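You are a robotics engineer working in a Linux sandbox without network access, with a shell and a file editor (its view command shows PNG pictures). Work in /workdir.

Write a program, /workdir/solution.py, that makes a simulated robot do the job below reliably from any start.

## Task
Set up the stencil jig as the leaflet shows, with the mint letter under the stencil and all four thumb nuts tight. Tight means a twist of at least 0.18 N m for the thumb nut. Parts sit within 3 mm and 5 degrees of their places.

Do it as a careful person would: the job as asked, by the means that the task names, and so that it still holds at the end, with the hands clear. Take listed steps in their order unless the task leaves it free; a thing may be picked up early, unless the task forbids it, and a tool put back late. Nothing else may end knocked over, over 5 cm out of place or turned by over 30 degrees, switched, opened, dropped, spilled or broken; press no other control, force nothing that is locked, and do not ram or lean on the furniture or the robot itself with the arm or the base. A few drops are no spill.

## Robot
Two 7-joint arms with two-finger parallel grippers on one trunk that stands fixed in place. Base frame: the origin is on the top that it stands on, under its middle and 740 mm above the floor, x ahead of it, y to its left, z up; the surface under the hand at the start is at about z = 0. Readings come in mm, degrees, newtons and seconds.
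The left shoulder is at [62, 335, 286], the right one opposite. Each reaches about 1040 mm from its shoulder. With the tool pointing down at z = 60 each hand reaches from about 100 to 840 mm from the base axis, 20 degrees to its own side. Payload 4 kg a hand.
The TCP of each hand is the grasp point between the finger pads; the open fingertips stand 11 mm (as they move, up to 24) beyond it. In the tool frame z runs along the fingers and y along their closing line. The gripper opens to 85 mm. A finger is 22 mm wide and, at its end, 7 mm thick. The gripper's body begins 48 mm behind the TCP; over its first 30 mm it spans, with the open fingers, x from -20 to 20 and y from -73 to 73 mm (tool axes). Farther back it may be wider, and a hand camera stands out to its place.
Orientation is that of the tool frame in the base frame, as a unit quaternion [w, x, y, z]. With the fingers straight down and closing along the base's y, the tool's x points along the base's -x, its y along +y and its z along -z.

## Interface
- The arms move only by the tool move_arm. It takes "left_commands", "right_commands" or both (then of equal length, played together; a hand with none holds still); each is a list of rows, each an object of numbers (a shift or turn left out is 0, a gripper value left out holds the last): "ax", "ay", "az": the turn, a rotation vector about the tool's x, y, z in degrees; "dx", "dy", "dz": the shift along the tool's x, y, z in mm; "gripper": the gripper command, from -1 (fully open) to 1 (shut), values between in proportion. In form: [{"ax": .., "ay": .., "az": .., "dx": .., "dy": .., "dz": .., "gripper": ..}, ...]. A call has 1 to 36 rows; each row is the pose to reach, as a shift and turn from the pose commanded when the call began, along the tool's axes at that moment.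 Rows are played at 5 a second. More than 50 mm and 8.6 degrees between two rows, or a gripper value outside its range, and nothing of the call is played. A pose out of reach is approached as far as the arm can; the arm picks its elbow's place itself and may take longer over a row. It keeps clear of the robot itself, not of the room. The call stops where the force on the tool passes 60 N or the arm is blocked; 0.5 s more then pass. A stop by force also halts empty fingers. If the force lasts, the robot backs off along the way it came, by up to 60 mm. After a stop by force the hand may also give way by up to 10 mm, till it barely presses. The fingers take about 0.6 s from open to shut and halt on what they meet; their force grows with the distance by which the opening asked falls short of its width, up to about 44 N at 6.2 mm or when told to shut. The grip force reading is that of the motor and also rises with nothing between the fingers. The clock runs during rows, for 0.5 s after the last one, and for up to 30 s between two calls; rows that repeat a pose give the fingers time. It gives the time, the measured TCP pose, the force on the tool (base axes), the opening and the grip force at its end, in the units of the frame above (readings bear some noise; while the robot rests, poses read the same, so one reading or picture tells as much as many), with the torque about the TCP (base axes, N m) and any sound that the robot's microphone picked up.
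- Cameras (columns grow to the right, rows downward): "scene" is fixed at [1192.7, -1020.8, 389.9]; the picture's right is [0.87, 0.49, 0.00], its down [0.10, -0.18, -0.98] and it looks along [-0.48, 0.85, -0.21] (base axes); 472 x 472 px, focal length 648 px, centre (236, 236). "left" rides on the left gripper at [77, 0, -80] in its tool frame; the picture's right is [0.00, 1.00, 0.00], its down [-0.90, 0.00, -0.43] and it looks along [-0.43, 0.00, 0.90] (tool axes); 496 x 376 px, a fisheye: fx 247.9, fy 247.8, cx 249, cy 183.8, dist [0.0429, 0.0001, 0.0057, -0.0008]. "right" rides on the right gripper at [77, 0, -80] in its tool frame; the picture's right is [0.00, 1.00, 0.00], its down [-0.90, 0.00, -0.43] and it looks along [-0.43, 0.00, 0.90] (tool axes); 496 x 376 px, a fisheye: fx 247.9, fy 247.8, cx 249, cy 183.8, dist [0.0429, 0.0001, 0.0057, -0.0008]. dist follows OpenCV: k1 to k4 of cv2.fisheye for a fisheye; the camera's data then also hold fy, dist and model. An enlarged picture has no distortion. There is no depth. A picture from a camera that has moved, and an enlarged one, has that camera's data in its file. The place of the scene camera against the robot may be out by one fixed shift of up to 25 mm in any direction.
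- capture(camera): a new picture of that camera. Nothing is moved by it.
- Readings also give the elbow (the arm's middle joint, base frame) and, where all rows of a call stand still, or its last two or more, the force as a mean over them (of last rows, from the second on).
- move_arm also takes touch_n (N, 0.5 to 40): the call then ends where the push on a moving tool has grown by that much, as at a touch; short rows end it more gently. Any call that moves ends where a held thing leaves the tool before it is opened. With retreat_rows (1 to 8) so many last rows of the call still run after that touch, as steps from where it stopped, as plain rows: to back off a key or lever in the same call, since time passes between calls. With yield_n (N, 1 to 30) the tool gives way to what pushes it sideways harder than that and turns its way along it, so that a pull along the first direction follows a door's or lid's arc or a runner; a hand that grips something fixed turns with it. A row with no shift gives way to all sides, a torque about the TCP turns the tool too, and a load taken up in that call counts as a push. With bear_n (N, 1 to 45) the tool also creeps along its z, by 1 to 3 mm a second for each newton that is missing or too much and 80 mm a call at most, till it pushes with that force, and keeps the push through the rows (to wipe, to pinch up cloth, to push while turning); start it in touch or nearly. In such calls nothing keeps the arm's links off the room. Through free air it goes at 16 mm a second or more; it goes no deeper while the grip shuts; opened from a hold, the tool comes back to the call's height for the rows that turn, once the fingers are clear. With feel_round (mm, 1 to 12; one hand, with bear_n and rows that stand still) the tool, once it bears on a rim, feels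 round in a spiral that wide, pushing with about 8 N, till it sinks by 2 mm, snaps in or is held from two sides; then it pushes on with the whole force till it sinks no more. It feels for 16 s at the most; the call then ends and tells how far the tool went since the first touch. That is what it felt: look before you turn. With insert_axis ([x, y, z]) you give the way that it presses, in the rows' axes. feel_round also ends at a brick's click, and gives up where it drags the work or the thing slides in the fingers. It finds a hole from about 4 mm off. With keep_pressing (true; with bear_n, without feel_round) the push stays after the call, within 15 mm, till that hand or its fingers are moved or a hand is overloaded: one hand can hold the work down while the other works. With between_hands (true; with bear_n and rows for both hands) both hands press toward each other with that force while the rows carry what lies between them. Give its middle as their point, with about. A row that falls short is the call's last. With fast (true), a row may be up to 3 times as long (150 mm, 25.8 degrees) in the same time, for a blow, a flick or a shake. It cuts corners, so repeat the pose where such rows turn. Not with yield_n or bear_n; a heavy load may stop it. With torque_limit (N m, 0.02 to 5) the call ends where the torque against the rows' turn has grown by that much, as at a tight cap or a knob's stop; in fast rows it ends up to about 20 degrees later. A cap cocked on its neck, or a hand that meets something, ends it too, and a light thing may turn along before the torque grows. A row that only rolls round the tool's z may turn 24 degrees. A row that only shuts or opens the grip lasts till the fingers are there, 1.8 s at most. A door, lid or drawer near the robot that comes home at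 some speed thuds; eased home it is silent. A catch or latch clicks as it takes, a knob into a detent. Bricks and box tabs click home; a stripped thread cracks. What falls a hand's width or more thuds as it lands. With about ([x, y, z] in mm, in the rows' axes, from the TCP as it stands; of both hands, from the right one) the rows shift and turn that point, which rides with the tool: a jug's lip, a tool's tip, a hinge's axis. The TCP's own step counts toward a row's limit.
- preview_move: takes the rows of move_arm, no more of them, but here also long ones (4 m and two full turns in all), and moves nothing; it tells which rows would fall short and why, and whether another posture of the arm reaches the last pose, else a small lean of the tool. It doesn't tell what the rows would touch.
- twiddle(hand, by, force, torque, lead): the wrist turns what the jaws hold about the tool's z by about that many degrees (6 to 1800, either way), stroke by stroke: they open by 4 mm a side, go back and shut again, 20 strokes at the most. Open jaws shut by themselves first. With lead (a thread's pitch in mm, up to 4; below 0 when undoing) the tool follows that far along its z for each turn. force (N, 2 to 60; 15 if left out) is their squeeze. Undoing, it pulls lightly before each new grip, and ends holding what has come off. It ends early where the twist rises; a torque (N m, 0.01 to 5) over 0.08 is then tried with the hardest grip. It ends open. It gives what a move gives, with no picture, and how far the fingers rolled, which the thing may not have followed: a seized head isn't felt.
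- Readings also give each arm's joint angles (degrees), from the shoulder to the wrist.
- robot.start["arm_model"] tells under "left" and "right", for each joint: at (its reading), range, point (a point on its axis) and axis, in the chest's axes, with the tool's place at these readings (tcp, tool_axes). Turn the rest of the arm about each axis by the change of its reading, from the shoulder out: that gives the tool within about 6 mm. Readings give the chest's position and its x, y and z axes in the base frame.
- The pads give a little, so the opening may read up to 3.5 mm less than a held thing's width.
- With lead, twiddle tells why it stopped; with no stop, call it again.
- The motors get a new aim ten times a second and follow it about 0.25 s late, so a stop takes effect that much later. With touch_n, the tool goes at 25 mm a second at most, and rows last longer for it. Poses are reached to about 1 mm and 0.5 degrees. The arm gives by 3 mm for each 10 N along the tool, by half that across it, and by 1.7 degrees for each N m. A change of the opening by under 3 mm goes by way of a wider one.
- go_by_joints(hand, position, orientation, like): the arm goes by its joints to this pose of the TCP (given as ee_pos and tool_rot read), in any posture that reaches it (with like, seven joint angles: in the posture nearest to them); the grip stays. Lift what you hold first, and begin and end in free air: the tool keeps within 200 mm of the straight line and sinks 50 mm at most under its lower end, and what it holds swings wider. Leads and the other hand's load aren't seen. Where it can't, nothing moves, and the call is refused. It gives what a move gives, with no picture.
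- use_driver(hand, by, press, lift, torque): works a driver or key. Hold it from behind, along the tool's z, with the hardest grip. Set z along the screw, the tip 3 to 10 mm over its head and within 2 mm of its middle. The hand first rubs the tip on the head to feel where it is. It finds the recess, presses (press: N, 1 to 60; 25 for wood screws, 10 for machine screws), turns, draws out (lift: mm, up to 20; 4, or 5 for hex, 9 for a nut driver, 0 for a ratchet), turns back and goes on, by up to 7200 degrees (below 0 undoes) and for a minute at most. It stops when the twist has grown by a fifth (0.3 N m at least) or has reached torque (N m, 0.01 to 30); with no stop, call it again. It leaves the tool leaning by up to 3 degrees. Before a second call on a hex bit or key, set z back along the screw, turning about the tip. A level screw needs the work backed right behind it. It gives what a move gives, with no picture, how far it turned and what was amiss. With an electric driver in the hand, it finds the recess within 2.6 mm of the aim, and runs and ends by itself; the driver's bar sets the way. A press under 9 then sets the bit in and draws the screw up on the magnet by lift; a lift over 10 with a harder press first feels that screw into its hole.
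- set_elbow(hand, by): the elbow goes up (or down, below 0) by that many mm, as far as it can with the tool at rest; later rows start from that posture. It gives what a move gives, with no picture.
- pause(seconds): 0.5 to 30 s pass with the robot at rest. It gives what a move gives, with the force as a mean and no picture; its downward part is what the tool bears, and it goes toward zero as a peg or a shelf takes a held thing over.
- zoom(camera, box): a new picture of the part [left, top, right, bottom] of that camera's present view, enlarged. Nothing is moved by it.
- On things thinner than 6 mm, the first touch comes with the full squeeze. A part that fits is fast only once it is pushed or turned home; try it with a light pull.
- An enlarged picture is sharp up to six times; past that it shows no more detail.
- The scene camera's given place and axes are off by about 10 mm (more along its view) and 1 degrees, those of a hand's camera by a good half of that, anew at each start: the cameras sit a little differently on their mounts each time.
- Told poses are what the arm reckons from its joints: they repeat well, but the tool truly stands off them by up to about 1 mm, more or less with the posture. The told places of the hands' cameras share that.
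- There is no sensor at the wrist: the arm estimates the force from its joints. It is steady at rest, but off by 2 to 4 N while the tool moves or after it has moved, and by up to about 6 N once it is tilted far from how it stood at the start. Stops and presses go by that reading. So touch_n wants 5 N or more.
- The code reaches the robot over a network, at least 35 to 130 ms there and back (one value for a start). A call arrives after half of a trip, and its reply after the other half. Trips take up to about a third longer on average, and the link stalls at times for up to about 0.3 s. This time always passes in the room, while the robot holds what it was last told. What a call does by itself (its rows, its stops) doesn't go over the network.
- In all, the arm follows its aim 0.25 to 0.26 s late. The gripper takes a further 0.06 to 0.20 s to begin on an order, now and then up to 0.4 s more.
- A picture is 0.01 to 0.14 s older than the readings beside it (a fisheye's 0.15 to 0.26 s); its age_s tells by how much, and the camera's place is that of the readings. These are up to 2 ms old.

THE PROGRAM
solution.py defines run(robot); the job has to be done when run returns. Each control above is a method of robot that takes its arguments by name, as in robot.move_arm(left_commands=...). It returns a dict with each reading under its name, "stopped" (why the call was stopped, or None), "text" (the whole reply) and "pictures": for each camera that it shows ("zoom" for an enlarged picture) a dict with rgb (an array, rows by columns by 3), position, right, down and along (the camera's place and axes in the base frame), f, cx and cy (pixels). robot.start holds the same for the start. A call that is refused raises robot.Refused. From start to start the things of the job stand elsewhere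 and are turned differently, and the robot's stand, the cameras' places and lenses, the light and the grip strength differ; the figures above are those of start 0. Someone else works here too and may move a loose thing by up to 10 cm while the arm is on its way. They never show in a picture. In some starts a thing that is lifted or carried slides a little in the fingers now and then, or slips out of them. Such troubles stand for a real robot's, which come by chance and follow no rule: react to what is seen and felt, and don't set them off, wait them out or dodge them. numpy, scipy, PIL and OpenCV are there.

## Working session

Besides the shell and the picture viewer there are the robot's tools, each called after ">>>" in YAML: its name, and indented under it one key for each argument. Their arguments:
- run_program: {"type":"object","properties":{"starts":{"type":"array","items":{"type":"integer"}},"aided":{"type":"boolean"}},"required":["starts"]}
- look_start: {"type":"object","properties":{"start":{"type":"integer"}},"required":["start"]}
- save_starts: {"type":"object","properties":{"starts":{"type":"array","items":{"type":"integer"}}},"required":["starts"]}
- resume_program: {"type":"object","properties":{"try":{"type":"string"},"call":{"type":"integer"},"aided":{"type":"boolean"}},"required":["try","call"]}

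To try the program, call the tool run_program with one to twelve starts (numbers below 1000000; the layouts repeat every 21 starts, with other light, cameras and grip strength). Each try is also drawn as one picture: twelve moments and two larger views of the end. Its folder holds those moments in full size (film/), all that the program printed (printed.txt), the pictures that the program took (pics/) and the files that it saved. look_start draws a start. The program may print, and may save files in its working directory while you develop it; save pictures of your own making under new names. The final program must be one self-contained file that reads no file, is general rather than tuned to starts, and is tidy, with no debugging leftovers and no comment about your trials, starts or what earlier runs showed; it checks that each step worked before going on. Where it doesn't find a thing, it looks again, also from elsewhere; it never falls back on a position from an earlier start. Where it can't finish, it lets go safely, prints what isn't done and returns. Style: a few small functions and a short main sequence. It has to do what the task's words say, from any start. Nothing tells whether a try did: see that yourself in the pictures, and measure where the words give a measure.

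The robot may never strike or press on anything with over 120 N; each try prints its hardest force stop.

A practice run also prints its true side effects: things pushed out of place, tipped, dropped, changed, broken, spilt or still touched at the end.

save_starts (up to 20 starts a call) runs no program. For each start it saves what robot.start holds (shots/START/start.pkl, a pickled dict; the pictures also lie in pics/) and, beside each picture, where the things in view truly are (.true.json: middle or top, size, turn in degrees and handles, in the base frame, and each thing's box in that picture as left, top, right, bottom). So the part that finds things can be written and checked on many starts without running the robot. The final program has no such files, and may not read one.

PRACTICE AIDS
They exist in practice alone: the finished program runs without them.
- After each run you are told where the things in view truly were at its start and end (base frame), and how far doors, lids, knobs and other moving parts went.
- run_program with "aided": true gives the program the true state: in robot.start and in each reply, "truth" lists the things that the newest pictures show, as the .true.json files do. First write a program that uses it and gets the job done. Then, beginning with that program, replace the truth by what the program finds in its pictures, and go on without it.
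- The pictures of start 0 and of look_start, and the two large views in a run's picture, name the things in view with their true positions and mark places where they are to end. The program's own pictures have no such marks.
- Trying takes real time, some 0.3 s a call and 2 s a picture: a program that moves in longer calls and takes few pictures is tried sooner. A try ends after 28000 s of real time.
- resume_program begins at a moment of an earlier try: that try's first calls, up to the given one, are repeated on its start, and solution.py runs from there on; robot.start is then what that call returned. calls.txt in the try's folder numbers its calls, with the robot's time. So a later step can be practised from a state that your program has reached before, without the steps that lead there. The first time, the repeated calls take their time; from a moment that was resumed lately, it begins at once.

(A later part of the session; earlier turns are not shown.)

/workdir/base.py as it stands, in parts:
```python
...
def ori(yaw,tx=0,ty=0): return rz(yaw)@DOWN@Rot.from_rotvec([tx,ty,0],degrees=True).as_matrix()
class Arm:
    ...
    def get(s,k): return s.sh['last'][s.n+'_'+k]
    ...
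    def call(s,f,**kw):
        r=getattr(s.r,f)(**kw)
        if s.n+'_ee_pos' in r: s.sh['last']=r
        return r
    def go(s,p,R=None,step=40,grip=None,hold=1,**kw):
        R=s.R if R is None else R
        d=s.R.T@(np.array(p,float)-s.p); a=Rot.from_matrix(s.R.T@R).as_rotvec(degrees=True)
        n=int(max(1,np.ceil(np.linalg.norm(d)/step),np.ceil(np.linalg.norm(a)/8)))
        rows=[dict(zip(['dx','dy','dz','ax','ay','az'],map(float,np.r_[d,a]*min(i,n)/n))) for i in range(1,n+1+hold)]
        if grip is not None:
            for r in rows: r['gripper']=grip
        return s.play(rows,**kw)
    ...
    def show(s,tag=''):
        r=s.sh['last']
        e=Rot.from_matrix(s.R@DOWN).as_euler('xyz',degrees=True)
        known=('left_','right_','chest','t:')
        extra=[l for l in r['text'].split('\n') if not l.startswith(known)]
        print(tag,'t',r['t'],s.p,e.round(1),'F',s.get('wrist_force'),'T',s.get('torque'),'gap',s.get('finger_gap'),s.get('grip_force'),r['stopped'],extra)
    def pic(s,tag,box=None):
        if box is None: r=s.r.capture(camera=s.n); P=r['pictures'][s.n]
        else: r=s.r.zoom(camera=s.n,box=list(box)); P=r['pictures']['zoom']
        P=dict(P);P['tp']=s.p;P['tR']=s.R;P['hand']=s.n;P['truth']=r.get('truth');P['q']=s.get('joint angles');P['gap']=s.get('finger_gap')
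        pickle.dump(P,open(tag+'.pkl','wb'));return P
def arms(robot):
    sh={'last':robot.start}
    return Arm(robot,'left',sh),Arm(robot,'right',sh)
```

```bash
cd /workdir; grep -v position runs/004_start4/printed.txt | cut -c1-260; grep position runs/004_start4/printed.txt | head -1; cat > mont.py <<'E'
import sys,pickle,numpy as np
from PIL import Image, ImageDraw
def mont(files,out,cols=4,scale=1.0):
    ims=[Image.fromarray(pickle.load(open(f,'rb'))['rgb']) if f.endswith('pkl') else Image.open(f).convert('RGB') for f in files]
    w=max(i.size[0] for i in ims);h=max(i.size[1] for i in ims)
    M=Image.new('RGB',(w*cols,h*((len(ims)+cols-1)//cols)))
    for i,im in enumerate(ims):
        ImageDraw.Draw(im).text((3,3),files[i].split('/')[-1],fill=(255,255,0))
        M.paste(im,((i%cols)*w,(i//cols)*h))
    if scale!=1: M=M.resize((int(M.size[0]*scale),int(M.size[1]*scale)),Image.LANCZOS)
    M.save(out)
if __name__=='__main__': mont(sys.argv[4:],sys.argv[1],int(sys.argv[2]),float(sys.argv[3]))
E
cd runs/004_start4; python ../../mont.py ../../v/a.png 4 1 r0.pkl r1.pkl r2.pkl r4.pkl r0z.pkl r1z.pkl r2z.pkl r4z.pkl r7z.pkl r8z.pkl l4z.pkl l6z.pkl
```

```text
 t 1.4 [419.9 450.  300.2] [-0.1 -0.1  0.1] F [-0.1, -0.3, 0.1] T [-0.04, -0.04, -0.03] gap 85.1 0.0 None ["left joints allow a turn about the tool's z of: [40.0, -360.0]"]
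 t 3.6 [460.3  69.7 219.6] [0. 0. 0.] F [1.6, 0.3, 0.7] T [-0.19, 0.22, -0.04] gap 85.1 0.0 None ["right joints allow a turn about the tool's z of: [340.0, -70.0]"]
[35.6, 40.2, -18.5, 66.5, 12.3, 75.1, 126.8]
 t 5.3 [459.3  69.4 129.9] [0. 0. 0.] F [0.2, -1.2, -0.2] T [0.09, 0.02, -0.08] gap 85.1 0.1 None ["right joints allow a turn about the tool's z of: [350.0, -70.0]"]
[36.2, 44.9, -16.5, 74.9, 13.1, 62.1, 125.7]
 t 8.8 [460.3  70.7 130. ] [ 0.2  0.  80. ] F [1.1, 0.6, 0.2] T [-0.23, 0.13, -0.07] gap 85.1 0.1 None ["right joints allow a turn about the tool's z of: [360.0, 0.0]"]
[14.7, 66.9, -77.9, 73.4, 64.3, 85.7, 175.3]
 t 14.2 [460.3  69.8 130.7] [  0.2  -0.1 -80. ] F [-0.4, -0.9, -1.4] T [0.08, -0.07, 0.02] gap 85.1 0.0 None ["right joints allow a turn about the tool's z of: [260.0, -160.0]"]
[21.2, 53.5, -50.3, 74.0, 41.2, 70.8, 27.1]
 t 17.6 [ 475.6 -155.2  129.6] [0.1 0.2 0. ] F [1.0, 0.3, 0.1] T [-0.17, 0.11, 0.06] gap 85.1 0.0 None ["right joints allow a turn about the tool's z of: [360.0, -80.0]"]
[-17.0, 54.1, -72.8, 99.0, 54.8, 70.8, 109.7]
 t 21.1 [ 475.5 -154.9   99.9] [-0.2 -0.  80. ] F [0.7, 0.3, -1.9] T [-0.09, 0.16, -0.02] gap 85.1 0.1 None ["right joints allow a turn about the tool's z of: [360.0, 0.0]"]
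[-17.6, 78.4, -97.3, 101.0, 77.3, 94.8, 175.4]
 t 26.4 [ 476.3 -154.4   99.7] [  0.1  -0.1 -79.9] F [0.3, -1.2, -0.6] T [0.18, 0.03, -0.01] gap 85.1 0.0 None ["right joints allow a turn about the tool's z of: [310.0, -160.0]"]
[-17.8, 63.4, -79.7, 100.8, 65.2, 76.1, 22.5]
 t 29.6 [ 459.8 -330.3  100.5] [ 0.2  0.1 -0.2] F [1.3, 0.6, -0.1] T [-0.17, 0.24, -0.1] gap 85.1 0.0 None ["right joints allow a turn about the tool's z of: [360.0, -70.0]"]
[-44.6, 73.1, -94.5, 110.7, 72.5, 88.0, 113.3]
 t 32.4 [649.4 -99.9  78.9] [-0.1 -0.1  0.2] F [0.8, -0.2, 0.8] T [0.04, 0.03, -0.06] gap 85.1 0.1 None ["right joints allow a turn about the tool's z of: [310.0, -50.0]"]
[-2.4, 78.8, -84.6, 57.9, 77.9, 91.5, 125.1]
 t 38.6 [458.8  69.6 219.3] [-0.  -0.1  0.1] F [-0.9, 0.4, -0.8] T [-0.17, -0.1, -0.11] gap 85.1 0.0 None ["left joints allow a turn about the tool's z of: [80.0, -290.0]"]
[170.9, -47.1, 103.6, 89.5, 46.3, 80.4, 108.8]
 t 40.4 [459.2  70.8 130.3] [ 0.2  0.  -0.5] F [-1.2, 0.9, 0.5] T [-0.17, -0.17, -0.03] gap 85.1 0.1 None ["left joints allow a turn about the tool's z of: [80.0, -280.0]"]
[172.5, -53.4, 109.5, 97.0, 53.6, 70.4, 104.0]
 t 43.8 [460.6  69.5 130. ] [ 0.3  0.  80.2] F [-0.7, -0.3, 0.2] T [-0.05, -0.11, 0.05] gap 85.1 0.0 None ["left joints allow a turn about the tool's z of: [160.0, -200.0]"]
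[175.6, -47.8, 119.4, 96.3, 45.5, 64.2, 30.2]
 t 49.2 [460.1  70.2 130.2] [  0.1  -0.3 -80. ] F [-1.8, 0.1, 0.3] T [-0.09, -0.33, -0.06] gap 85.1 0.0 None ["left joints allow a turn about the tool's z of: [0.0, -360.0]"]
[170.0, -68.2, 89.9, 97.3, 68.5, 87.1, 173.2]
 t 52.5 [469.6 250.7 110.6] [0.  0.2 0. ] F [1.0, 1.2, -0.1] T [-0.23, 0.15, -0.16] gap 85.1 0.1 None ["left joints allow a turn about the tool's z of: [70.0, -330.0]"]
[143.9, -59.7, 97.9, 109.9, 62.9, 73.6, 112.4]
 t 55.9 [520.6 337.2  87.7] [  0.1  -0.1 -58. ] F [0.6, 1.0, 0.0] T [-0.18, 0.1, 0.02] gap 85.1 0.1 None ['left hand out of reach, approached as far as the arm can: row 9 (row 9: joint 6, 7 at its end (1 is at the shoulder); short by 13.0 mm and 7.0 degrees)',
[141.6, -96.1, 63.3, 102.7, 90.4, 117.3, 175.3]
 t 58.7 [540.1 371.1  80.6] [ 0.3  0.1 -0.1] F [-0.3, 0.1, -0.7] T [-0.18, 0.03, -0.08] gap 85.1 0.0 None ["left joints allow a turn about the tool's z of: [50.0, -360.0]"]
[134.1, -82.2, 82.3, 98.7, 81.2, 96.6, 126.3]
{'position': array([382.6,  69.2, 299.5]), 'right': array([ 0.e+00,  1.e+00, -9.e-04]), 'down': array([9.026e-01, 4.000e-04, 4.304e-01]), 'along': array([ 4.304e-01, -9.000e-04, -9.026e-01]), 'f': 386.7, 'cx': 250.1, 'cy': 410.0, 'age_s': 0.191, 'rgb': (496, 496, 3), 'tp': array([460.3,  69.7, 219.6]), 'hand': 'right', 'gap': 85.1}
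```

View /workdir/v/a.png

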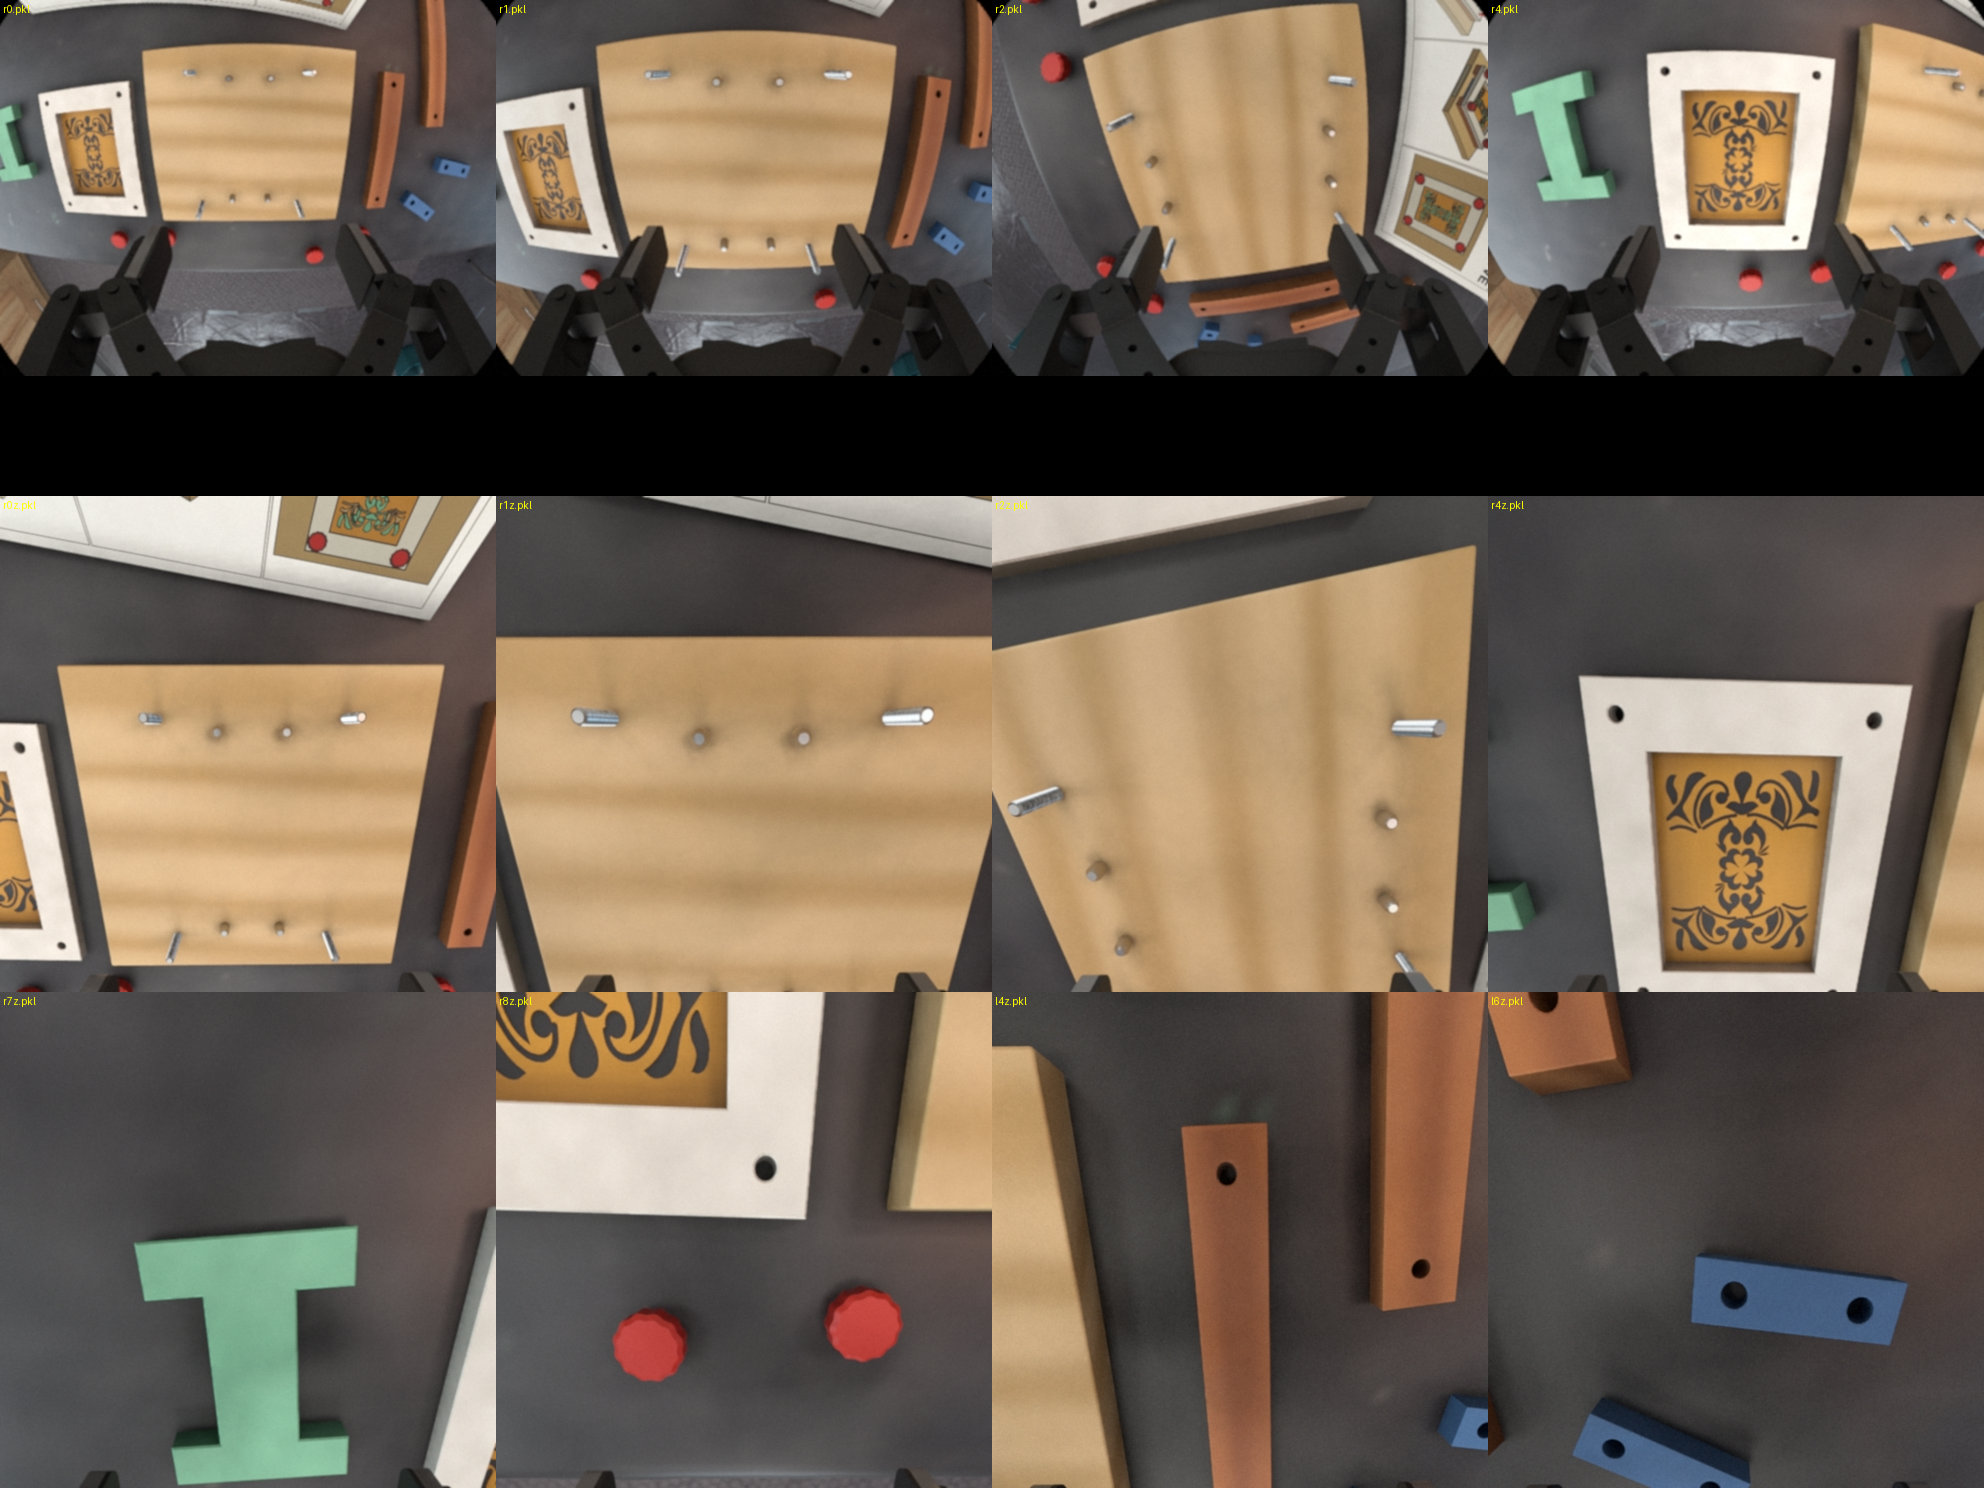

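```bash
cd /workdir; cat > col.py <<'E'
import pickle,json,os,numpy as np,cv2
def proj(P,X):
    c=(np.atleast_2d(X)-P['position'])@np.array([P['right'],P['down'],P['along']]).T
    r=np.hypot(c[:,0],c[:,1])+1e-9;th=np.arctan2(r,c[:,2]);k=P['dist']
    td=th*(1+k[0]*th**2+k[1]*th**4+k[2]*th**6+k[3]*th**8)
    return np.c_[P['f']*td*c[:,0]/r+P['cx'],P['fy']*td*c[:,1]/r+P['cy']]
out={}
for s in sorted(map(int,os.listdir('shots'))):
    d=pickle.load(open(f'shots/{s}/start.pkl','rb'))
    for c in('left','right'):
        P=d['pictures'][c]
        if c=='left':print(s,P['f'],P['cx'],P['cy'],P['rgb'].shape,d['left_joint angles'],d['right_joint angles'],(P['position']-d['left_ee_pos']).round(1))
        for t in json.load(open(f'shots/{s}/pics/000_{c}.true.json'))['things']:
            X=np.array(t['centre']);X[2]=t['foot_top_z'][1]
            pts=[(t['name'],X)]
            if 'jig' in t['name']: X[2]=22; pts.append(('table',X+[135,0,-22]))
            if 'frame' in t['name']: pts=[('frame',X+[0,60,0]),('stencil',X+[0,29,-12])]
            if 'leaf' in t['name']: continue
            for n,X in pts:
                u,v=proj(P,X)[0].round().astype(int)
                if 20<u<476 and 20<v<220: out.setdefault(n,[]).append(np.median(P['rgb'][v-1:v+2,u-1:u+2].reshape(-1,3),0))
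for n,v in out.items():
    v=np.array(v,np.float32);h=cv2.cvtColor(v[None]/255,cv2.COLOR_RGB2HSV)[0]
    h[:,0]=(h[:,0]+60)%360-60
    q=[0,10,25,50,75,90,100]
    print(n,len(v),'H',np.percentile(h[:,0],q).round(),'S',np.percentile(h[:,1],q).round(2),'V',np.percentile(h[:,2],q).round(2))
E
python col.py; python mont.py v/a.png 5 0.8 $(for s in 0 1 2 3 6 7 8 9 10 11 12 13 14 15 16 18 19 20 21 4; do echo shots/$s/pics/000_left.png; done)
```

```text
0 247.9 249.0 183.8 (376, 496, 3) [21.7, 34.9, 54.7, 75.3, -28.0, 83.6, -149.0] [43.7, 18.1, -1.0, 76.4, 0.3, 85.5, 135.2] [-76.6   0.6  79.9]
1 247.9 249.0 183.8 (376, 496, 3) [17.1, 27.8, 53.7, 76.2, -22.1, 86.7, -145.5] [9.8, 24.9, -30.1, 88.7, 13.0, 69.9, 138.0] [-76.3   0.1  79.7]
2 247.9 249.0 183.8 (376, 496, 3) [-27.4, 11.3, -53.6, 90.3, 9.1, 83.0, 153.2] [19.1, 26.1, -22.3, 82.1, 10.0, 73.7, 137.9] [-76.2   0.5  79.8]
3 247.9 249.0 183.8 (376, 496, 3) [-4.7, 13.1, -31.3, 94.6, 7.0, 74.3, 152.2] [-18.0, 30.0, -52.5, 84.3, 24.0, 77.5, 144.0] [-77.5  -0.4  80. ]
4 247.9 249.0 183.8 (376, 496, 3) [115.8, -43.0, 77.7, 105.0, 42.0, 87.1, 135.1] [22.8, 12.2, -19.3, 89.0, 4.1, 79.5, 137.5] [-77.2   0.6  79.7]
6 247.9 249.0 183.8 (376, 496, 3) [2.4, 15.0, -27.6, 89.1, 7.1, 77.5, 149.3] [-19.1, 29.4, -54.0, 82.6, 23.8, 80.0, 144.6] [-77.6  -0.5  79.9]
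7 247.9 249.0 183.8 (376, 496, 3) [-33.0, 35.3, -69.9, 93.1, 34.0, 76.0, 137.9] [12.8, 25.4, -29.9, 81.5, 12.7, 76.5, 136.7] [-76.3  -0.3  79.9]
8 247.9 249.0 183.8 (376, 496, 3) [-37.1, 27.9, -68.8, 87.5, 26.2, 82.4, 147.1] [-3.3, 19.3, -40.1, 86.3, 12.4, 78.8, 142.3] [-76.6   0.3  79.9]
9 247.9 249.0 183.8 (376, 496, 3) [126.2, -34.9, 77.0, 104.1, 33.9, 85.6, 125.1] [44.2, 20.8, -1.6, 86.0, 0.6, 73.1, 134.2] [-77.2  -0.8  79.7]
10 247.9 249.0 183.8 (376, 496, 3) [-41.1, 35.3, -75.7, 96.7, 35.2, 76.3, 138.9] [0.9, 21.4, -38.0, 86.4, 13.3, 76.7, 140.0] [-76.4  -0.5  79.6]
11 247.9 249.0 183.8 (376, 496, 3) [-38.1, 33.9, -72.0, 95.3, 33.4, 75.8, 140.1] [-11.6, 17.3, -46.2, 88.5, 12.6, 79.6, 144.4] [-75.8  -0.3  79.8]
12 247.9 249.0 183.8 (376, 496, 3) [-28.8, 27.0, -59.2, 87.1, 23.3, 79.3, 148.1] [-13.7, 33.1, -50.7, 85.0, 26.0, 74.2, 140.5] [-75.9  -0.3  80. ]
13 247.9 249.0 183.8 (376, 496, 3) [-10.9, 14.2, -40.0, 92.8, 9.3, 76.4, 149.6] [10.7, 24.6, -30.3, 85.2, 12.6, 73.7, 137.8] [-76.4  -0.2  79.8]
14 247.9 249.0 183.8 (376, 496, 3) [124.7, -43.7, 79.6, 98.6, 42.9, 90.8, 131.8] [131.9, -54.3, 84.4, 94.0, 54.0, 92.2, 131.4] [-77.6   0.6  80. ]
15 247.9 249.0 183.8 (376, 496, 3) [-36.1, 30.9, -68.8, 91.8, 29.3, 77.7, 143.5] [7.1, 21.4, -31.8, 83.1, 11.3, 78.7, 140.7] [-77.6   0.2  80. ]
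16 247.9 249.0 183.8 (376, 496, 3) [0.2, 19.8, -35.6, 89.6, 11.9, 74.4, 142.4] [-33.4, 21.1, -72.9, 90.3, 20.2, 83.6, 139.3] [-76.7  -0.8  79.8]
18 247.9 249.0 183.8 (376, 496, 3) [5.0, 12.9, 27.0, 85.6, -5.8, 82.9, -158.0] [43.6, 19.2, -1.7, 81.8, 0.6, 79.0, 134.7] [-77.5  -0.9  79.8]
19 247.9 249.0 183.8 (376, 496, 3) [30.3, 24.7, 61.4, 97.7, -22.8, 71.4, -143.6] [16.8, 22.8, -23.9, 74.1, 9.1, 85.0, 140.2] [-76.4  -0.6  80. ]
20 247.9 249.0 183.8 (376, 496, 3) [35.2, 22.6, 76.1, 86.5, -21.9, 87.8, -139.4] [42.8, 20.2, -2.9, 85.8, 1.0, 74.0, 134.2] [-77.9  -0.7  79.1]
21 247.9 249.0 183.8 (376, 496, 3) [22.2, 20.1, 44.9, 88.4, -14.4, 77.5, -155.9] [42.9, 16.5, -0.5, 78.4, 0.1, 85.0, 136.7] [-77.3  -0.3  79.9]
stencil jig 40 H [29. 30. 31. 32. 33. 35. 60.] S [0.17 0.35 0.38 0.44 0.47 0.49 0.51] V [0.63 0.71 0.75 0.8  0.88 0.97 1.  ]
table 32 H [-48. -35.  -7.   6.  30. 262. 285.] S [0.03 0.03 0.05 0.08 0.12 0.21 0.51] V [0.18 0.26 0.3  0.32 0.41 0.47 0.59]
side rail 75 H [-4. 18. 19. 20. 21. 22. 28.] S [0.18 0.47 0.51 0.55 0.59 0.61 0.73] V [0.29 0.59 0.64 0.71 0.79 0.88 1.  ]
end stop 50 H [210. 213. 214. 216. 217. 219. 240.] S [0.12 0.31 0.38 0.43 0.44 0.46 0.49] V [0.31 0.53 0.58 0.63 0.7  0.79 0.96]
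thumb nut 56 H [-20.   1.   2.   2.   3.   4. 288.] S [0.06 0.47 0.59 0.65 0.71 0.73 0.75] V [0.29 0.52 0.69 0.79 0.92 0.99 1.  ]
small serif letter 20 H [123. 128. 132. 137. 143. 149. 157.] S [0.22 0.25 0.25 0.27 0.28 0.29 0.31] V [0.61 0.67 0.69 0.75 0.8  0.88 0.94]
frame 26 H [ 23.  26.  29.  31.  39.  56. 252.] S [0.02 0.06 0.08 0.1  0.13 0.16 0.19] V [0.73 0.79 0.88 0.91 0.95 0.99 1.  ]
stencil 25 H [30. 31. 32. 33. 34. 34. 36.] S [0.35 0.42 0.59 0.62 0.67 0.68 0.69] V [0.62 0.7  0.75 0.8  0.88 0.96 0.99]
```

View /workdir/v/a.png

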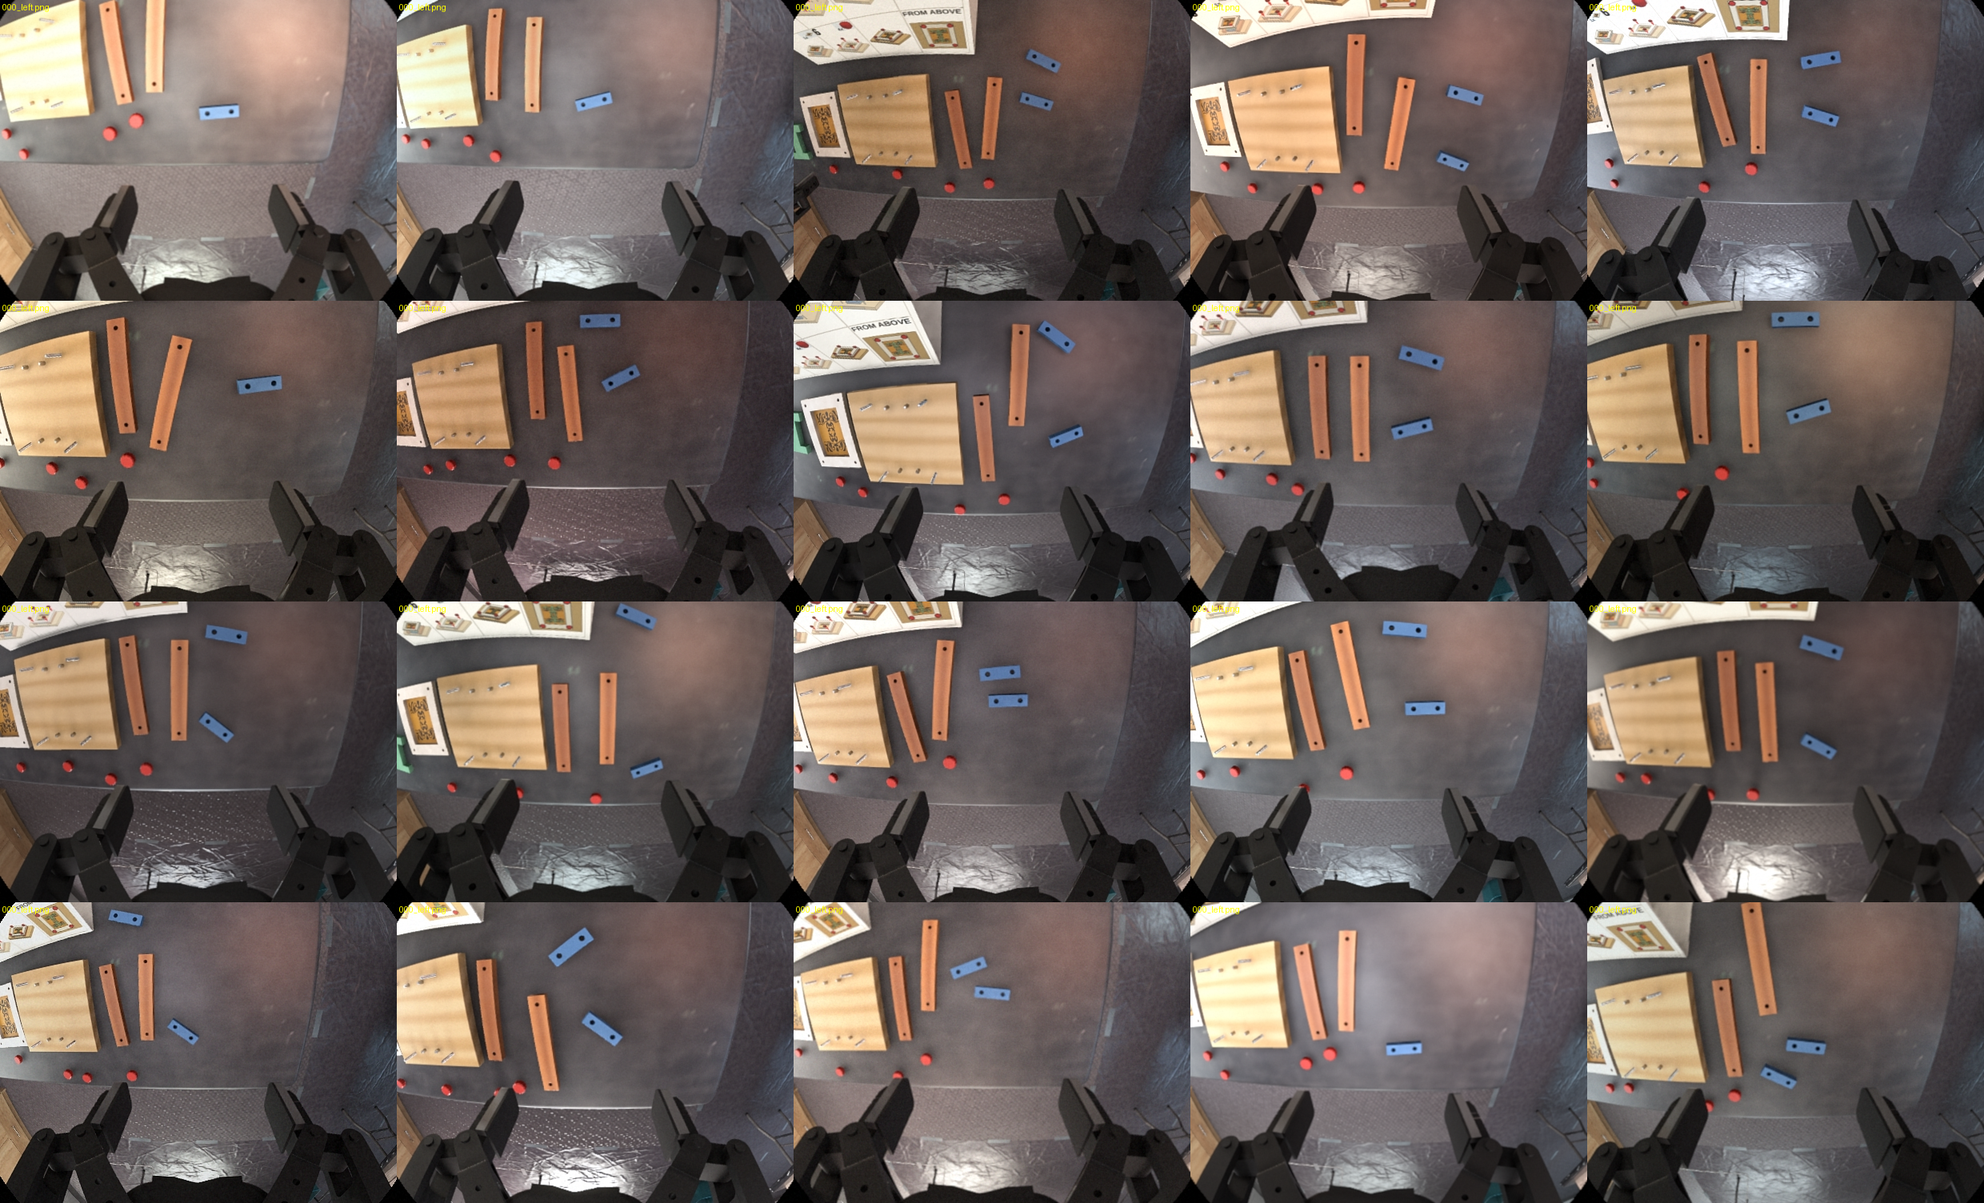

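```bash
cd /workdir; cat base.py > solution.py; cat >> solution.py <<'E'
def run(robot):
    L,R=arms(robot)
    T={t['name']:t for t in robot.start['truth']}
    J=np.array(T['stencil jig']['centre'])*[1,1,0]
    for A,s in((L,1),(R,-1)):
        A.go([*A.p[:2],380]);A.show()
        try:
            r=A.call('go_by_joints',hand=A.n,position=[420,s*380,380],orientation=[0,1,0,0],like=[0,10,0,80,0,90,0]);A.show();print(A.get('joint angles'))
        except robot.Refused as e: print('REFUSED',e)
    for A,s in((L,1),(R,-1)):
        i=0
        for p,yaw in [((500,s*380,300),180),(J+(40,0,300),180),(J+(0,0,150),180),(J+(0,0,150),100),(J+(0,0,150),260),(J+(-30,0,110),180)]:
            A.go(p,ori(yaw),hold=2);A.show();print(A.get('joint angles'),A.get('elbow'))
            A.pic(f'{A.n[0]}{i}')
            if i>1: A.pic(f'{A.n[0]}{i}z',(110,20,386,270))
            i+=1
        A.go([420,s*400,280],ori(180))
E
```

```text
(no output)
```

>>> run_program:
  starts: [0,14,9]
  aided: true

```text
start 0: the program ran to its end; ended at 61 s after 38 calls; force stops 0; side effects: none; picture: runs/005_start0/film.png
truly, at the start (base frame, mm): stencil jig middle [460.0, 70.0, 33.0], turned 90.0 degrees; side rail middle [459.0, 253.0, 9.0], turned 97.0 degrees; end stop middle [575.0, 438.0, 8.0], turned 95.0 degrees; side rail middle [441.0, 327.0, 9.0], turned 87.0 degrees; end stop middle [259.0, 350.0, 8.0], turned 119.0 degrees; small serif letter middle [485.0, -316.0, 9.0], turned 110.0 degrees; stencil frame middle [422.0, -158.0, 7.0], turned 92.0 degrees; thumb nut middle [662.0, -55.0, 10.0], turned 104.0 degrees; thumb nut middle [604.0, -102.0, 10.0], turned 75.0 degrees; thumb nut middle [614.0, 222.0, 10.0], turned 98.0 degrees; thumb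 nut middle [589.0, 282.0, 10.0], turned 74.0 degrees; leaflet middle [180.0, 0.0, 133.0], turned 96.0 degrees
truly, at the end (base frame, mm): stencil jig middle [460.0, 70.0, 33.0], turned 90.0 degrees; side rail middle [459.0, 253.0, 9.0], turned 97.0 degrees; end stop middle [575.0, 438.0, 8.0], turned 95.0 degrees; side rail middle [441.0, 327.0, 9.0], turned 87.0 degrees; end stop middle [259.0, 350.0, 8.0], turned 119.0 degrees; small serif letter middle [485.0, -316.0, 9.0], turned 110.0 degrees; stencil frame middle [422.0, -158.0, 7.0], turned 92.0 degrees; thumb nut middle [662.0, -55.0, 10.0], turned 104.0 degrees; thumb nut middle [604.0, -102.0, 10.0], turned 75.0 degrees; thumb nut middle [614.0, 222.0, 10.0], turned 98.0 degrees; thumb nut middle [589.0, 282.0, 10.0], turned 74.0 degrees
40.1, 241.0, 655.9]
 t 24.4 [460.2  70.8 150.1] [1.000e-01 1.000e-01 1.799e+02] F [1.1, 0.0, 1.2] T [0.06, 0.16, 0.07] gap 85.3 0.0 None ["left joints allow a turn about the tool's z of: [260.0, -200.0]"]
[29.6, 32.0, -4.7, 93.9, 3.0, 54.1, -35.3] [256.0, 225.0, 642.9]
 t 27.5 [460.5  69.9 149.6] [-1.000e-01 -1.000e-01  1.001e+02] F [1.4, 0.6, -1.1] T [-0.1, 0.24, -0.04] gap 85.3 0.1 None ["left joints allow a turn about the tool's z of: [180.0, -270.0]"]
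[16.8, 34.7, -25.3, 93.2, 17.2, 55.9, 32.1] [289.2, 267.0, 632.9]
 t 32.6 [459.7  70.2 150.2] [  -0.1    0.2 -100. ] F [-0.2, -1.4, -0.8] T [0.31, 0.03, 0.01] gap 85.3 0.0 None ["left joints allow a turn about the tool's z of: [340.0, -120.0]"]
[44.2, 32.3, 17.1, 94.2, -10.7, 55.3, -103.4] [226.0, 176.1, 640.1]
 t 35.9 [430.8  69.4 110.3] [   0.2    0.2 -179.8] F [3.1, 1.4, 1.5] T [-0.25, 0.55, 0.06] gap 85.3 0.1 None ["left joints allow a turn about the tool's z of: [270.0, -200.0]"]
[31.8, 32.8, -4.5, 101.7, 3.4, 45.3, -38.2] [255.9, 215.1, 640.1]
 t 40.5 [ 500.  -380.4  300.2] [ 1.0e-01  1.0e-01 -1.8e+02] F [2.3, -0.4, 1.6] T [0.18, 0.31, -0.18] gap 85.3 0.0 None ["right joints allow a turn about the tool's z of: [240.0, -180.0]"]
[-4.8, 18.9, 2.6, 84.7, -0.7, 76.3, 7.5] [196.0, -346.9, 684.0]
 t 43.9 [500.7  70.  297.7] [  0.2   0.  180. ] F [1.5, -1.1, 1.7] T [0.32, 0.17, -0.07] gap 85.3 0.1 None ["right joints allow a turn about the tool's z of: [140.0, -240.0]"]
[40.5, 42.2, -4.3, 46.3, 3.1, 91.8, -43.7] [277.8, -151.0, 598.0]
 t 45.7 [460.   69.6 150.6] [  0.2   0.  179.9] F [-0.4, 0.4, 0.8] T [0.16, 0.13, -0.25] gap 85.3 0.0 None ["right joints allow a turn about the tool's z of: [160.0, -260.0]"]
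[42.6, 42.5, -4.4, 73.5, 3.5, 64.3, -47.4] [273.0, -142.2, 597.0]
 t 48.8 [460.3  69.9 149.6] [ -0.1  -0.1 100. ] F [-0.3, -0.8, 0.7] T [0.22, -0.02, -0.12] gap 85.3 0.1 None ["right joints allow a turn about the tool's z of: [80.0, -340.0]"]
[53.3, 42.5, 15.8, 74.3, -11.8, 64.6, -116.4] [235.0, -104.2, 595.1]
 t 54.1 [459.1  70.7 150.1] [-1.000e-01  1.000e-01 -1.001e+02] F [0.3, -1.9, 1.0] T [0.36, 0.02, -0.17] gap 85.3 0.1 None ["right joints allow a turn about the tool's z of: [240.0, -180.0]"]
[32.8, 44.7, -23.5, 73.0, 17.7, 65.8, 22.5] [310.0, -176.0, 587.0]
 t 57.1 [430.4  69.7 110.5] [  -0.    -0.2 -179.9] F [1.6, -2.1, 1.5] T [0.52, 0.2, -0.14] gap 85.3 0.1 None ["right joints allow a turn about the tool's z of: [170.0, -260.0]"]
[44.7, 42.7, -4.0, 81.3, 3.1, 56.2, -49.2] [266.0, -132.9, 594.9]

start 14: the program ran to its end; ended at 60 s after 38 calls; force stops 0; side effects: none; picture: runs/005_start14/film.png
truly, at the start (base frame, mm): stencil jig middle [460.0, -30.0, 33.0], turned 90.0 degrees; side rail middle [464.0, 148.0, 9.0], turned 99.0 degrees; end stop middle [430.0, 348.0, 8.0], turned 93.0 degrees; side rail middle [413.0, 225.0, 9.0], turned 83.0 degrees; end stop middle [379.0, 332.0, 8.0], turned 96.0 degrees; small serif letter middle [466.0, -408.0, 9.0], turned 90.0 degrees; stencil frame middle [444.0, -250.0, 7.0], turned 89.0 degrees; thumb nut middle [601.0, -281.0, 10.0], turned 94.0 degrees; thumb nut middle [621.0, -126.0, 10.0], turned 81.0 degrees; thumb nut middle [619.0, 76.0, 10.0], turned 95.0 degrees; thumb nut middle [561.0, 228.0, 10.0], turned 67.0 degrees; leaflet middle [191.0, 58.0, 133.0], turned 88.0 degrees
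truly, at the end (base frame, mm): stencil jig middle [460.0, -30.0, 33.0], turned 90.0 degrees; side rail middle [464.0, 148.0, 9.0], turned 99.0 degrees; end stop middle [430.0, 348.0, 8.0], turned 93.0 degrees; side rail middle [413.0, 225.0, 9.0], turned 83.0 degrees; end stop middle [379.0, 332.0, 8.0], turned 96.0 degrees; small serif letter middle [466.0, -408.0, 9.0], turned 90.0 degrees; stencil frame middle [444.0, -250.0, 7.0], turned 89.0 degrees; thumb nut middle [601.0, -281.0, 10.0], turned 94.0 degrees; thumb nut middle [621.0, -126.0, 10.0], turned 81.0 degrees; thumb nut middle [619.0, 76.0, 10.0], turned 95.0 degrees; thumb nut middle [561.0, 228.0, 10.0], turned 67.0 degrees
7.7, -40.8] [265.0, 180.9, 622.0]
 t 24.0 [460.2 -29.9 150. ] [1.0e-01 0.0e+00 1.8e+02] F [0.6, -1.7, 0.3] T [0.09, -0.16, 0.04] gap 85.2 0.1 None ["left joints allow a turn about the tool's z of: [260.0, -170.0]"]
[39.3, 39.0, -4.3, 80.4, 3.0, 60.6, -44.1] [268.0, 166.9, 613.2]
 t 27.2 [460.9 -30.5 149.6] [-0.3 -0.1 99.7] F [0.6, -2.1, -0.2] T [0.17, 0.08, 0.1] gap 85.2 0.1 None ["left joints allow a turn about the tool's z of: [180.0, -250.0]"]
[28.5, 41.5, -24.2, 79.7, 18.2, 62.5, 24.5] [306.0, 203.0, 602.1]
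 t 32.5 [459.9 -29.7 150.3] [ -0.3  -0.  -99.9] F [0.1, -1.9, 0.0] T [0.04, -0.09, 0.2] gap 85.2 0.1 None ["left joints allow a turn about the tool's z of: [340.0, -90.0]"]
[50.7, 39.3, 15.6, 80.7, -11.4, 61.9, -113.1] [234.1, 126.0, 611.0]
 t 35.8 [430.4 -30.1 110.5] [ 1.000e-01  2.000e-01 -1.799e+02] F [1.0, -2.1, 0.1] T [0.12, 0.13, -0.01] gap 85.2 0.1 None ["left joints allow a turn about the tool's z of: [270.0, -180.0]"]
[41.0, 39.5, -5.0, 88.1, 4.1, 52.4, -47.6] [265.0, 159.0, 611.1]
 t 40.5 [ 500.4 -380.6  300.2] [  0.    0.3 180. ] F [-0.4, -0.7, -2.6] T [0.25, -0.11, 0.0] gap 85.2 0.1 None ["right joints allow a turn about the tool's z of: [240.0, -220.0]"]
[-6.0, 18.9, 1.0, 84.8, -0.4, 76.1, 7.1] [195.0, -350.2, 684.0]
 t 43.3 [500.2 -29.7 299.8] [ 3.000e-01 -1.000e-01  1.799e+02] F [1.2, -1.5, 0.0] T [0.26, -0.01, -0.13] gap 85.2 0.1 None ["right joints allow a turn about the tool's z of: [160.0, -240.0]"]
[31.2, 32.1, -5.9, 64.3, 3.4, 84.1, -36.6] [252.8, -219.0, 642.9]
 t 45.1 [460.  -29.9 149.4] [-5.0e-01 -1.0e-01 -1.8e+02] F [0.2, -0.3, -1.6] T [0.04, -0.13, -0.07] gap 85.2 0.1 None ["right joints allow a turn about the tool's z of: [190.0, -260.0]"]
[32.7, 34.6, -6.1, 89.1, 3.7, 56.2, -39.8] [264.1, -206.0, 632.0]
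 t 48.4 [460.4 -29.5 150.2] [ -0.3   0.4 100. ] F [1.0, 0.4, -1.0] T [0.05, 0.04, 0.11] gap 85.2 0.1 None ["right joints allow a turn about the tool's z of: [110.0, -340.0]"]
[45.9, 34.6, 14.2, 89.4, -9.2, 57.0, -109.2] [231.1, -161.1, 631.0]
 t 53.6 [460.1 -30.4 149.7] [  -0.2   -0.  -100.1] F [0.2, 0.0, 0.2] T [0.09, -0.03, 0.05] gap 85.2 0.0 None ["right joints allow a turn about the tool's z of: [270.0, -180.0]"]
[20.2, 37.6, -27.0, 88.3, 18.9, 58.7, 27.6] [301.0, -248.0, 621.0]
 t 56.7 [430.  -29.6 110.1] [  0.   -0.2 180. ] F [-0.6, 0.2, -1.2] T [0.08, -0.31, -0.02] gap 85.2 0.0 None ["right joints allow a turn about the tool's z of: [190.0, -270.0]"]
[35.7, 35.5, -4.9, 96.3, 3.6, 48.4, -42.0] [261.0, -192.1, 629.1]

start 9: the program ran to its end; ended at 60 s after 38 calls; force stops 0; side effects: none; picture: runs/005_start9/film.png
truly, at the start (base frame, mm): stencil jig middle [460.0, 70.0, 33.0], turned 90.0 degrees; side rail middle [471.0, 240.0, 9.0], turned 94.0 degrees; end stop middle [460.0, 411.0, 8.0], turned 114.0 degrees; side rail middle [341.0, 304.0, 9.0], turned 89.0 degrees; end stop middle [263.0, 372.0, 8.0], turned 58.0 degrees; small serif letter middle [434.0, -299.0, 9.0], turned 82.0 degrees; stencil frame middle [445.0, -151.0, 7.0], turned 91.0 degrees; thumb nut middle [588.0, -172.0, 10.0], turned 95.0 degrees; thumb nut middle [619.0, -101.0, 10.0], turned 76.0 degrees; thumb nut middle [660.0, 172.0, 10.0], turned 91.0 degrees; thumb nut middle [624.0, 283.0, 10.0], turned 119.0 degrees; leaflet middle [209.0, -46.0, 133.0], turned 87.0 degrees
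truly, at the end (base frame, mm): stencil jig middle [460.0, 70.0, 33.0], turned 90.0 degrees; side rail middle [471.0, 240.0, 9.0], turned 94.0 degrees; end stop middle [460.0, 411.0, 8.0], turned 114.0 degrees; side rail middle [341.0, 304.0, 9.0], turned 89.0 degrees; end stop middle [263.0, 372.0, 8.0], turned 58.0 degrees; small serif letter middle [434.0, -299.0, 9.0], turned 82.0 degrees; stencil frame middle [445.0, -151.0, 7.0], turned 91.0 degrees; thumb nut middle [588.0, -172.0, 10.0], turned 95.0 degrees; thumb nut middle [619.0, -101.0, 10.0], turned 76.0 degrees; thumb nut middle [660.0, 172.0, 10.0], turned 91.0 degrees; thumb nut middle [624.0, 283.0, 10.0], turned 119.0 degrees
.9]
 t 22.7 [459.4  70.  149.4] [ 2.0e-01 -1.0e-01  1.8e+02] F [-0.6, -0.6, -0.5] T [0.1, -0.11, -0.12] gap 85.1 0.0 None ["left joints allow a turn about the tool's z of: [260.0, -200.0]"]
[30.4, 32.0, -3.7, 94.0, 2.1, 54.1, -34.7] [254.9, 221.9, 642.9]
 t 26.1 [460.6  70.2 150.7] [  0.1  -0.2 100. ] F [-0.6, 0.7, -0.2] T [-0.3, -0.12, -0.04] gap 85.1 0.0 None ["left joints allow a turn about the tool's z of: [180.0, -280.0]"]
[17.2, 34.5, -24.4, 92.9, 16.3, 56.3, 33.0] [287.9, 265.9, 634.4]
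 t 31.5 [459.6  69.6 149.9] [   0.3    0.  -100.1] F [-1.1, -1.2, 0.2] T [0.11, -0.21, -0.07] gap 85.1 0.1 None ["left joints allow a turn about the tool's z of: [340.0, -120.0]"]
[43.7, 32.0, 16.3, 94.7, -10.4, 54.5, -103.7] [225.8, 179.0, 642.0]
 t 34.7 [430.5  70.2 110. ] [-1.000e-01 -2.000e-01 -1.799e+02] F [-0.6, -0.4, 0.1] T [0.0, -0.13, -0.08] gap 85.1 0.0 None ["left joints allow a turn about the tool's z of: [270.0, -200.0]"]
[31.3, 33.2, -5.2, 101.2, 3.9, 46.1, -38.5] [258.9, 215.0, 638.1]
 t 39.4 [ 500.3 -380.5  299.8] [  -0.2    0.  -179.9] F [0.4, 0.4, -0.1] T [-0.05, 0.13, 0.19] gap 85.1 0.0 None ["right joints allow a turn about the tool's z of: [240.0, -180.0]"]
[-4.0, 19.0, 4.1, 84.7, -1.5, 76.4, 8.3] [197.3, -345.1, 683.9]
 t 42.9 [500.7  70.5 297.5] [3.000e-01 1.000e-01 1.799e+02] F [1.2, -0.3, -1.6] T [0.16, 0.16, 0.1] gap 85.1 0.1 None ["right joints allow a turn about the tool's z of: [140.0, -240.0]"]
[41.0, 42.2, -3.1, 46.2, 2.3, 91.8, -43.4] [275.9, -149.0, 598.1]
 t 44.8 [459.9  69.4 150. ] [  0.   -0.2 179.9] F [0.9, 0.4, 0.0] T [-0.07, -0.03, 0.13] gap 85.1 0.1 None ["right joints allow a turn about the tool's z of: [160.0, -260.0]"]
[41.9, 42.5, -5.3, 73.5, 3.9, 64.3, -47.7] [275.0, -144.0, 596.1]
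 t 48.0 [459.9  70.4 150.3] [-1.000e-01 -1.000e-01  1.001e+02] F [0.8, 0.3, 0.6] T [0.05, 0.1, 0.2] gap 85.1 0.0 None ["right joints allow a turn about the tool's z of: [80.0, -340.0]"]
[52.9, 42.5, 15.0, 74.2, -11.2, 64.6, -116.8] [237.1, -105.8, 595.1]
 t 53.3 [460.7  70.4 149.4] [-1.000e-01 -3.000e-01 -1.001e+02] F [0.7, 0.6, 0.7] T [-0.11, -0.06, 0.05] gap 85.1 0.1 None ["right joints allow a turn about the tool's z of: [240.0, -180.0]"]
[32.6, 45.1, -24.0, 72.5, 18.4, 66.4, 22.3] [312.8, -174.9, 584.0]
 t 56.5 [429.7  69.4 110. ] [ -0.3   0.3 180. ] F [0.1, -0.5, -0.7] T [-0.07, 0.07, 0.11] gap 85.1 0.1 None ["right joints allow a turn about the tool's z of: [170.0, -260.0]"]
[45.3, 42.3, -3.1, 82.2, 2.6, 55.1, -49.0] [263.0, -133.1, 596.8]
```

```bash
cd /workdir; for s in 0 14 9; do head -6 runs/005_start$s/printed.txt | grep -v '^ t' | cut -c1-200; done; cd runs; python ../mont.py ../v/a.png 4 1 005_start0/{l0,l1,r0,l2}.pkl 005_start9/{l0,l3,l4,r5}.pkl 
```

```text
[-1.9, 6.6, 7.4, 86.0, -1.1, 87.4, 9.1]
[-3.2, 6.7, 6.1, 86.0, -1.0, 87.4, 9.3]
[-1.1, 6.7, 8.1, 86.0, -0.8, 87.5, 9.3]
[-7.1, 6.9, 1.3, 85.7, -0.2, 87.7, 8.4]
[-4.6, 6.5, 4.1, 86.1, -0.5, 87.2, 8.9]
[-4.5, 6.7, 4.3, 85.9, -0.7, 87.4, 8.9]
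```

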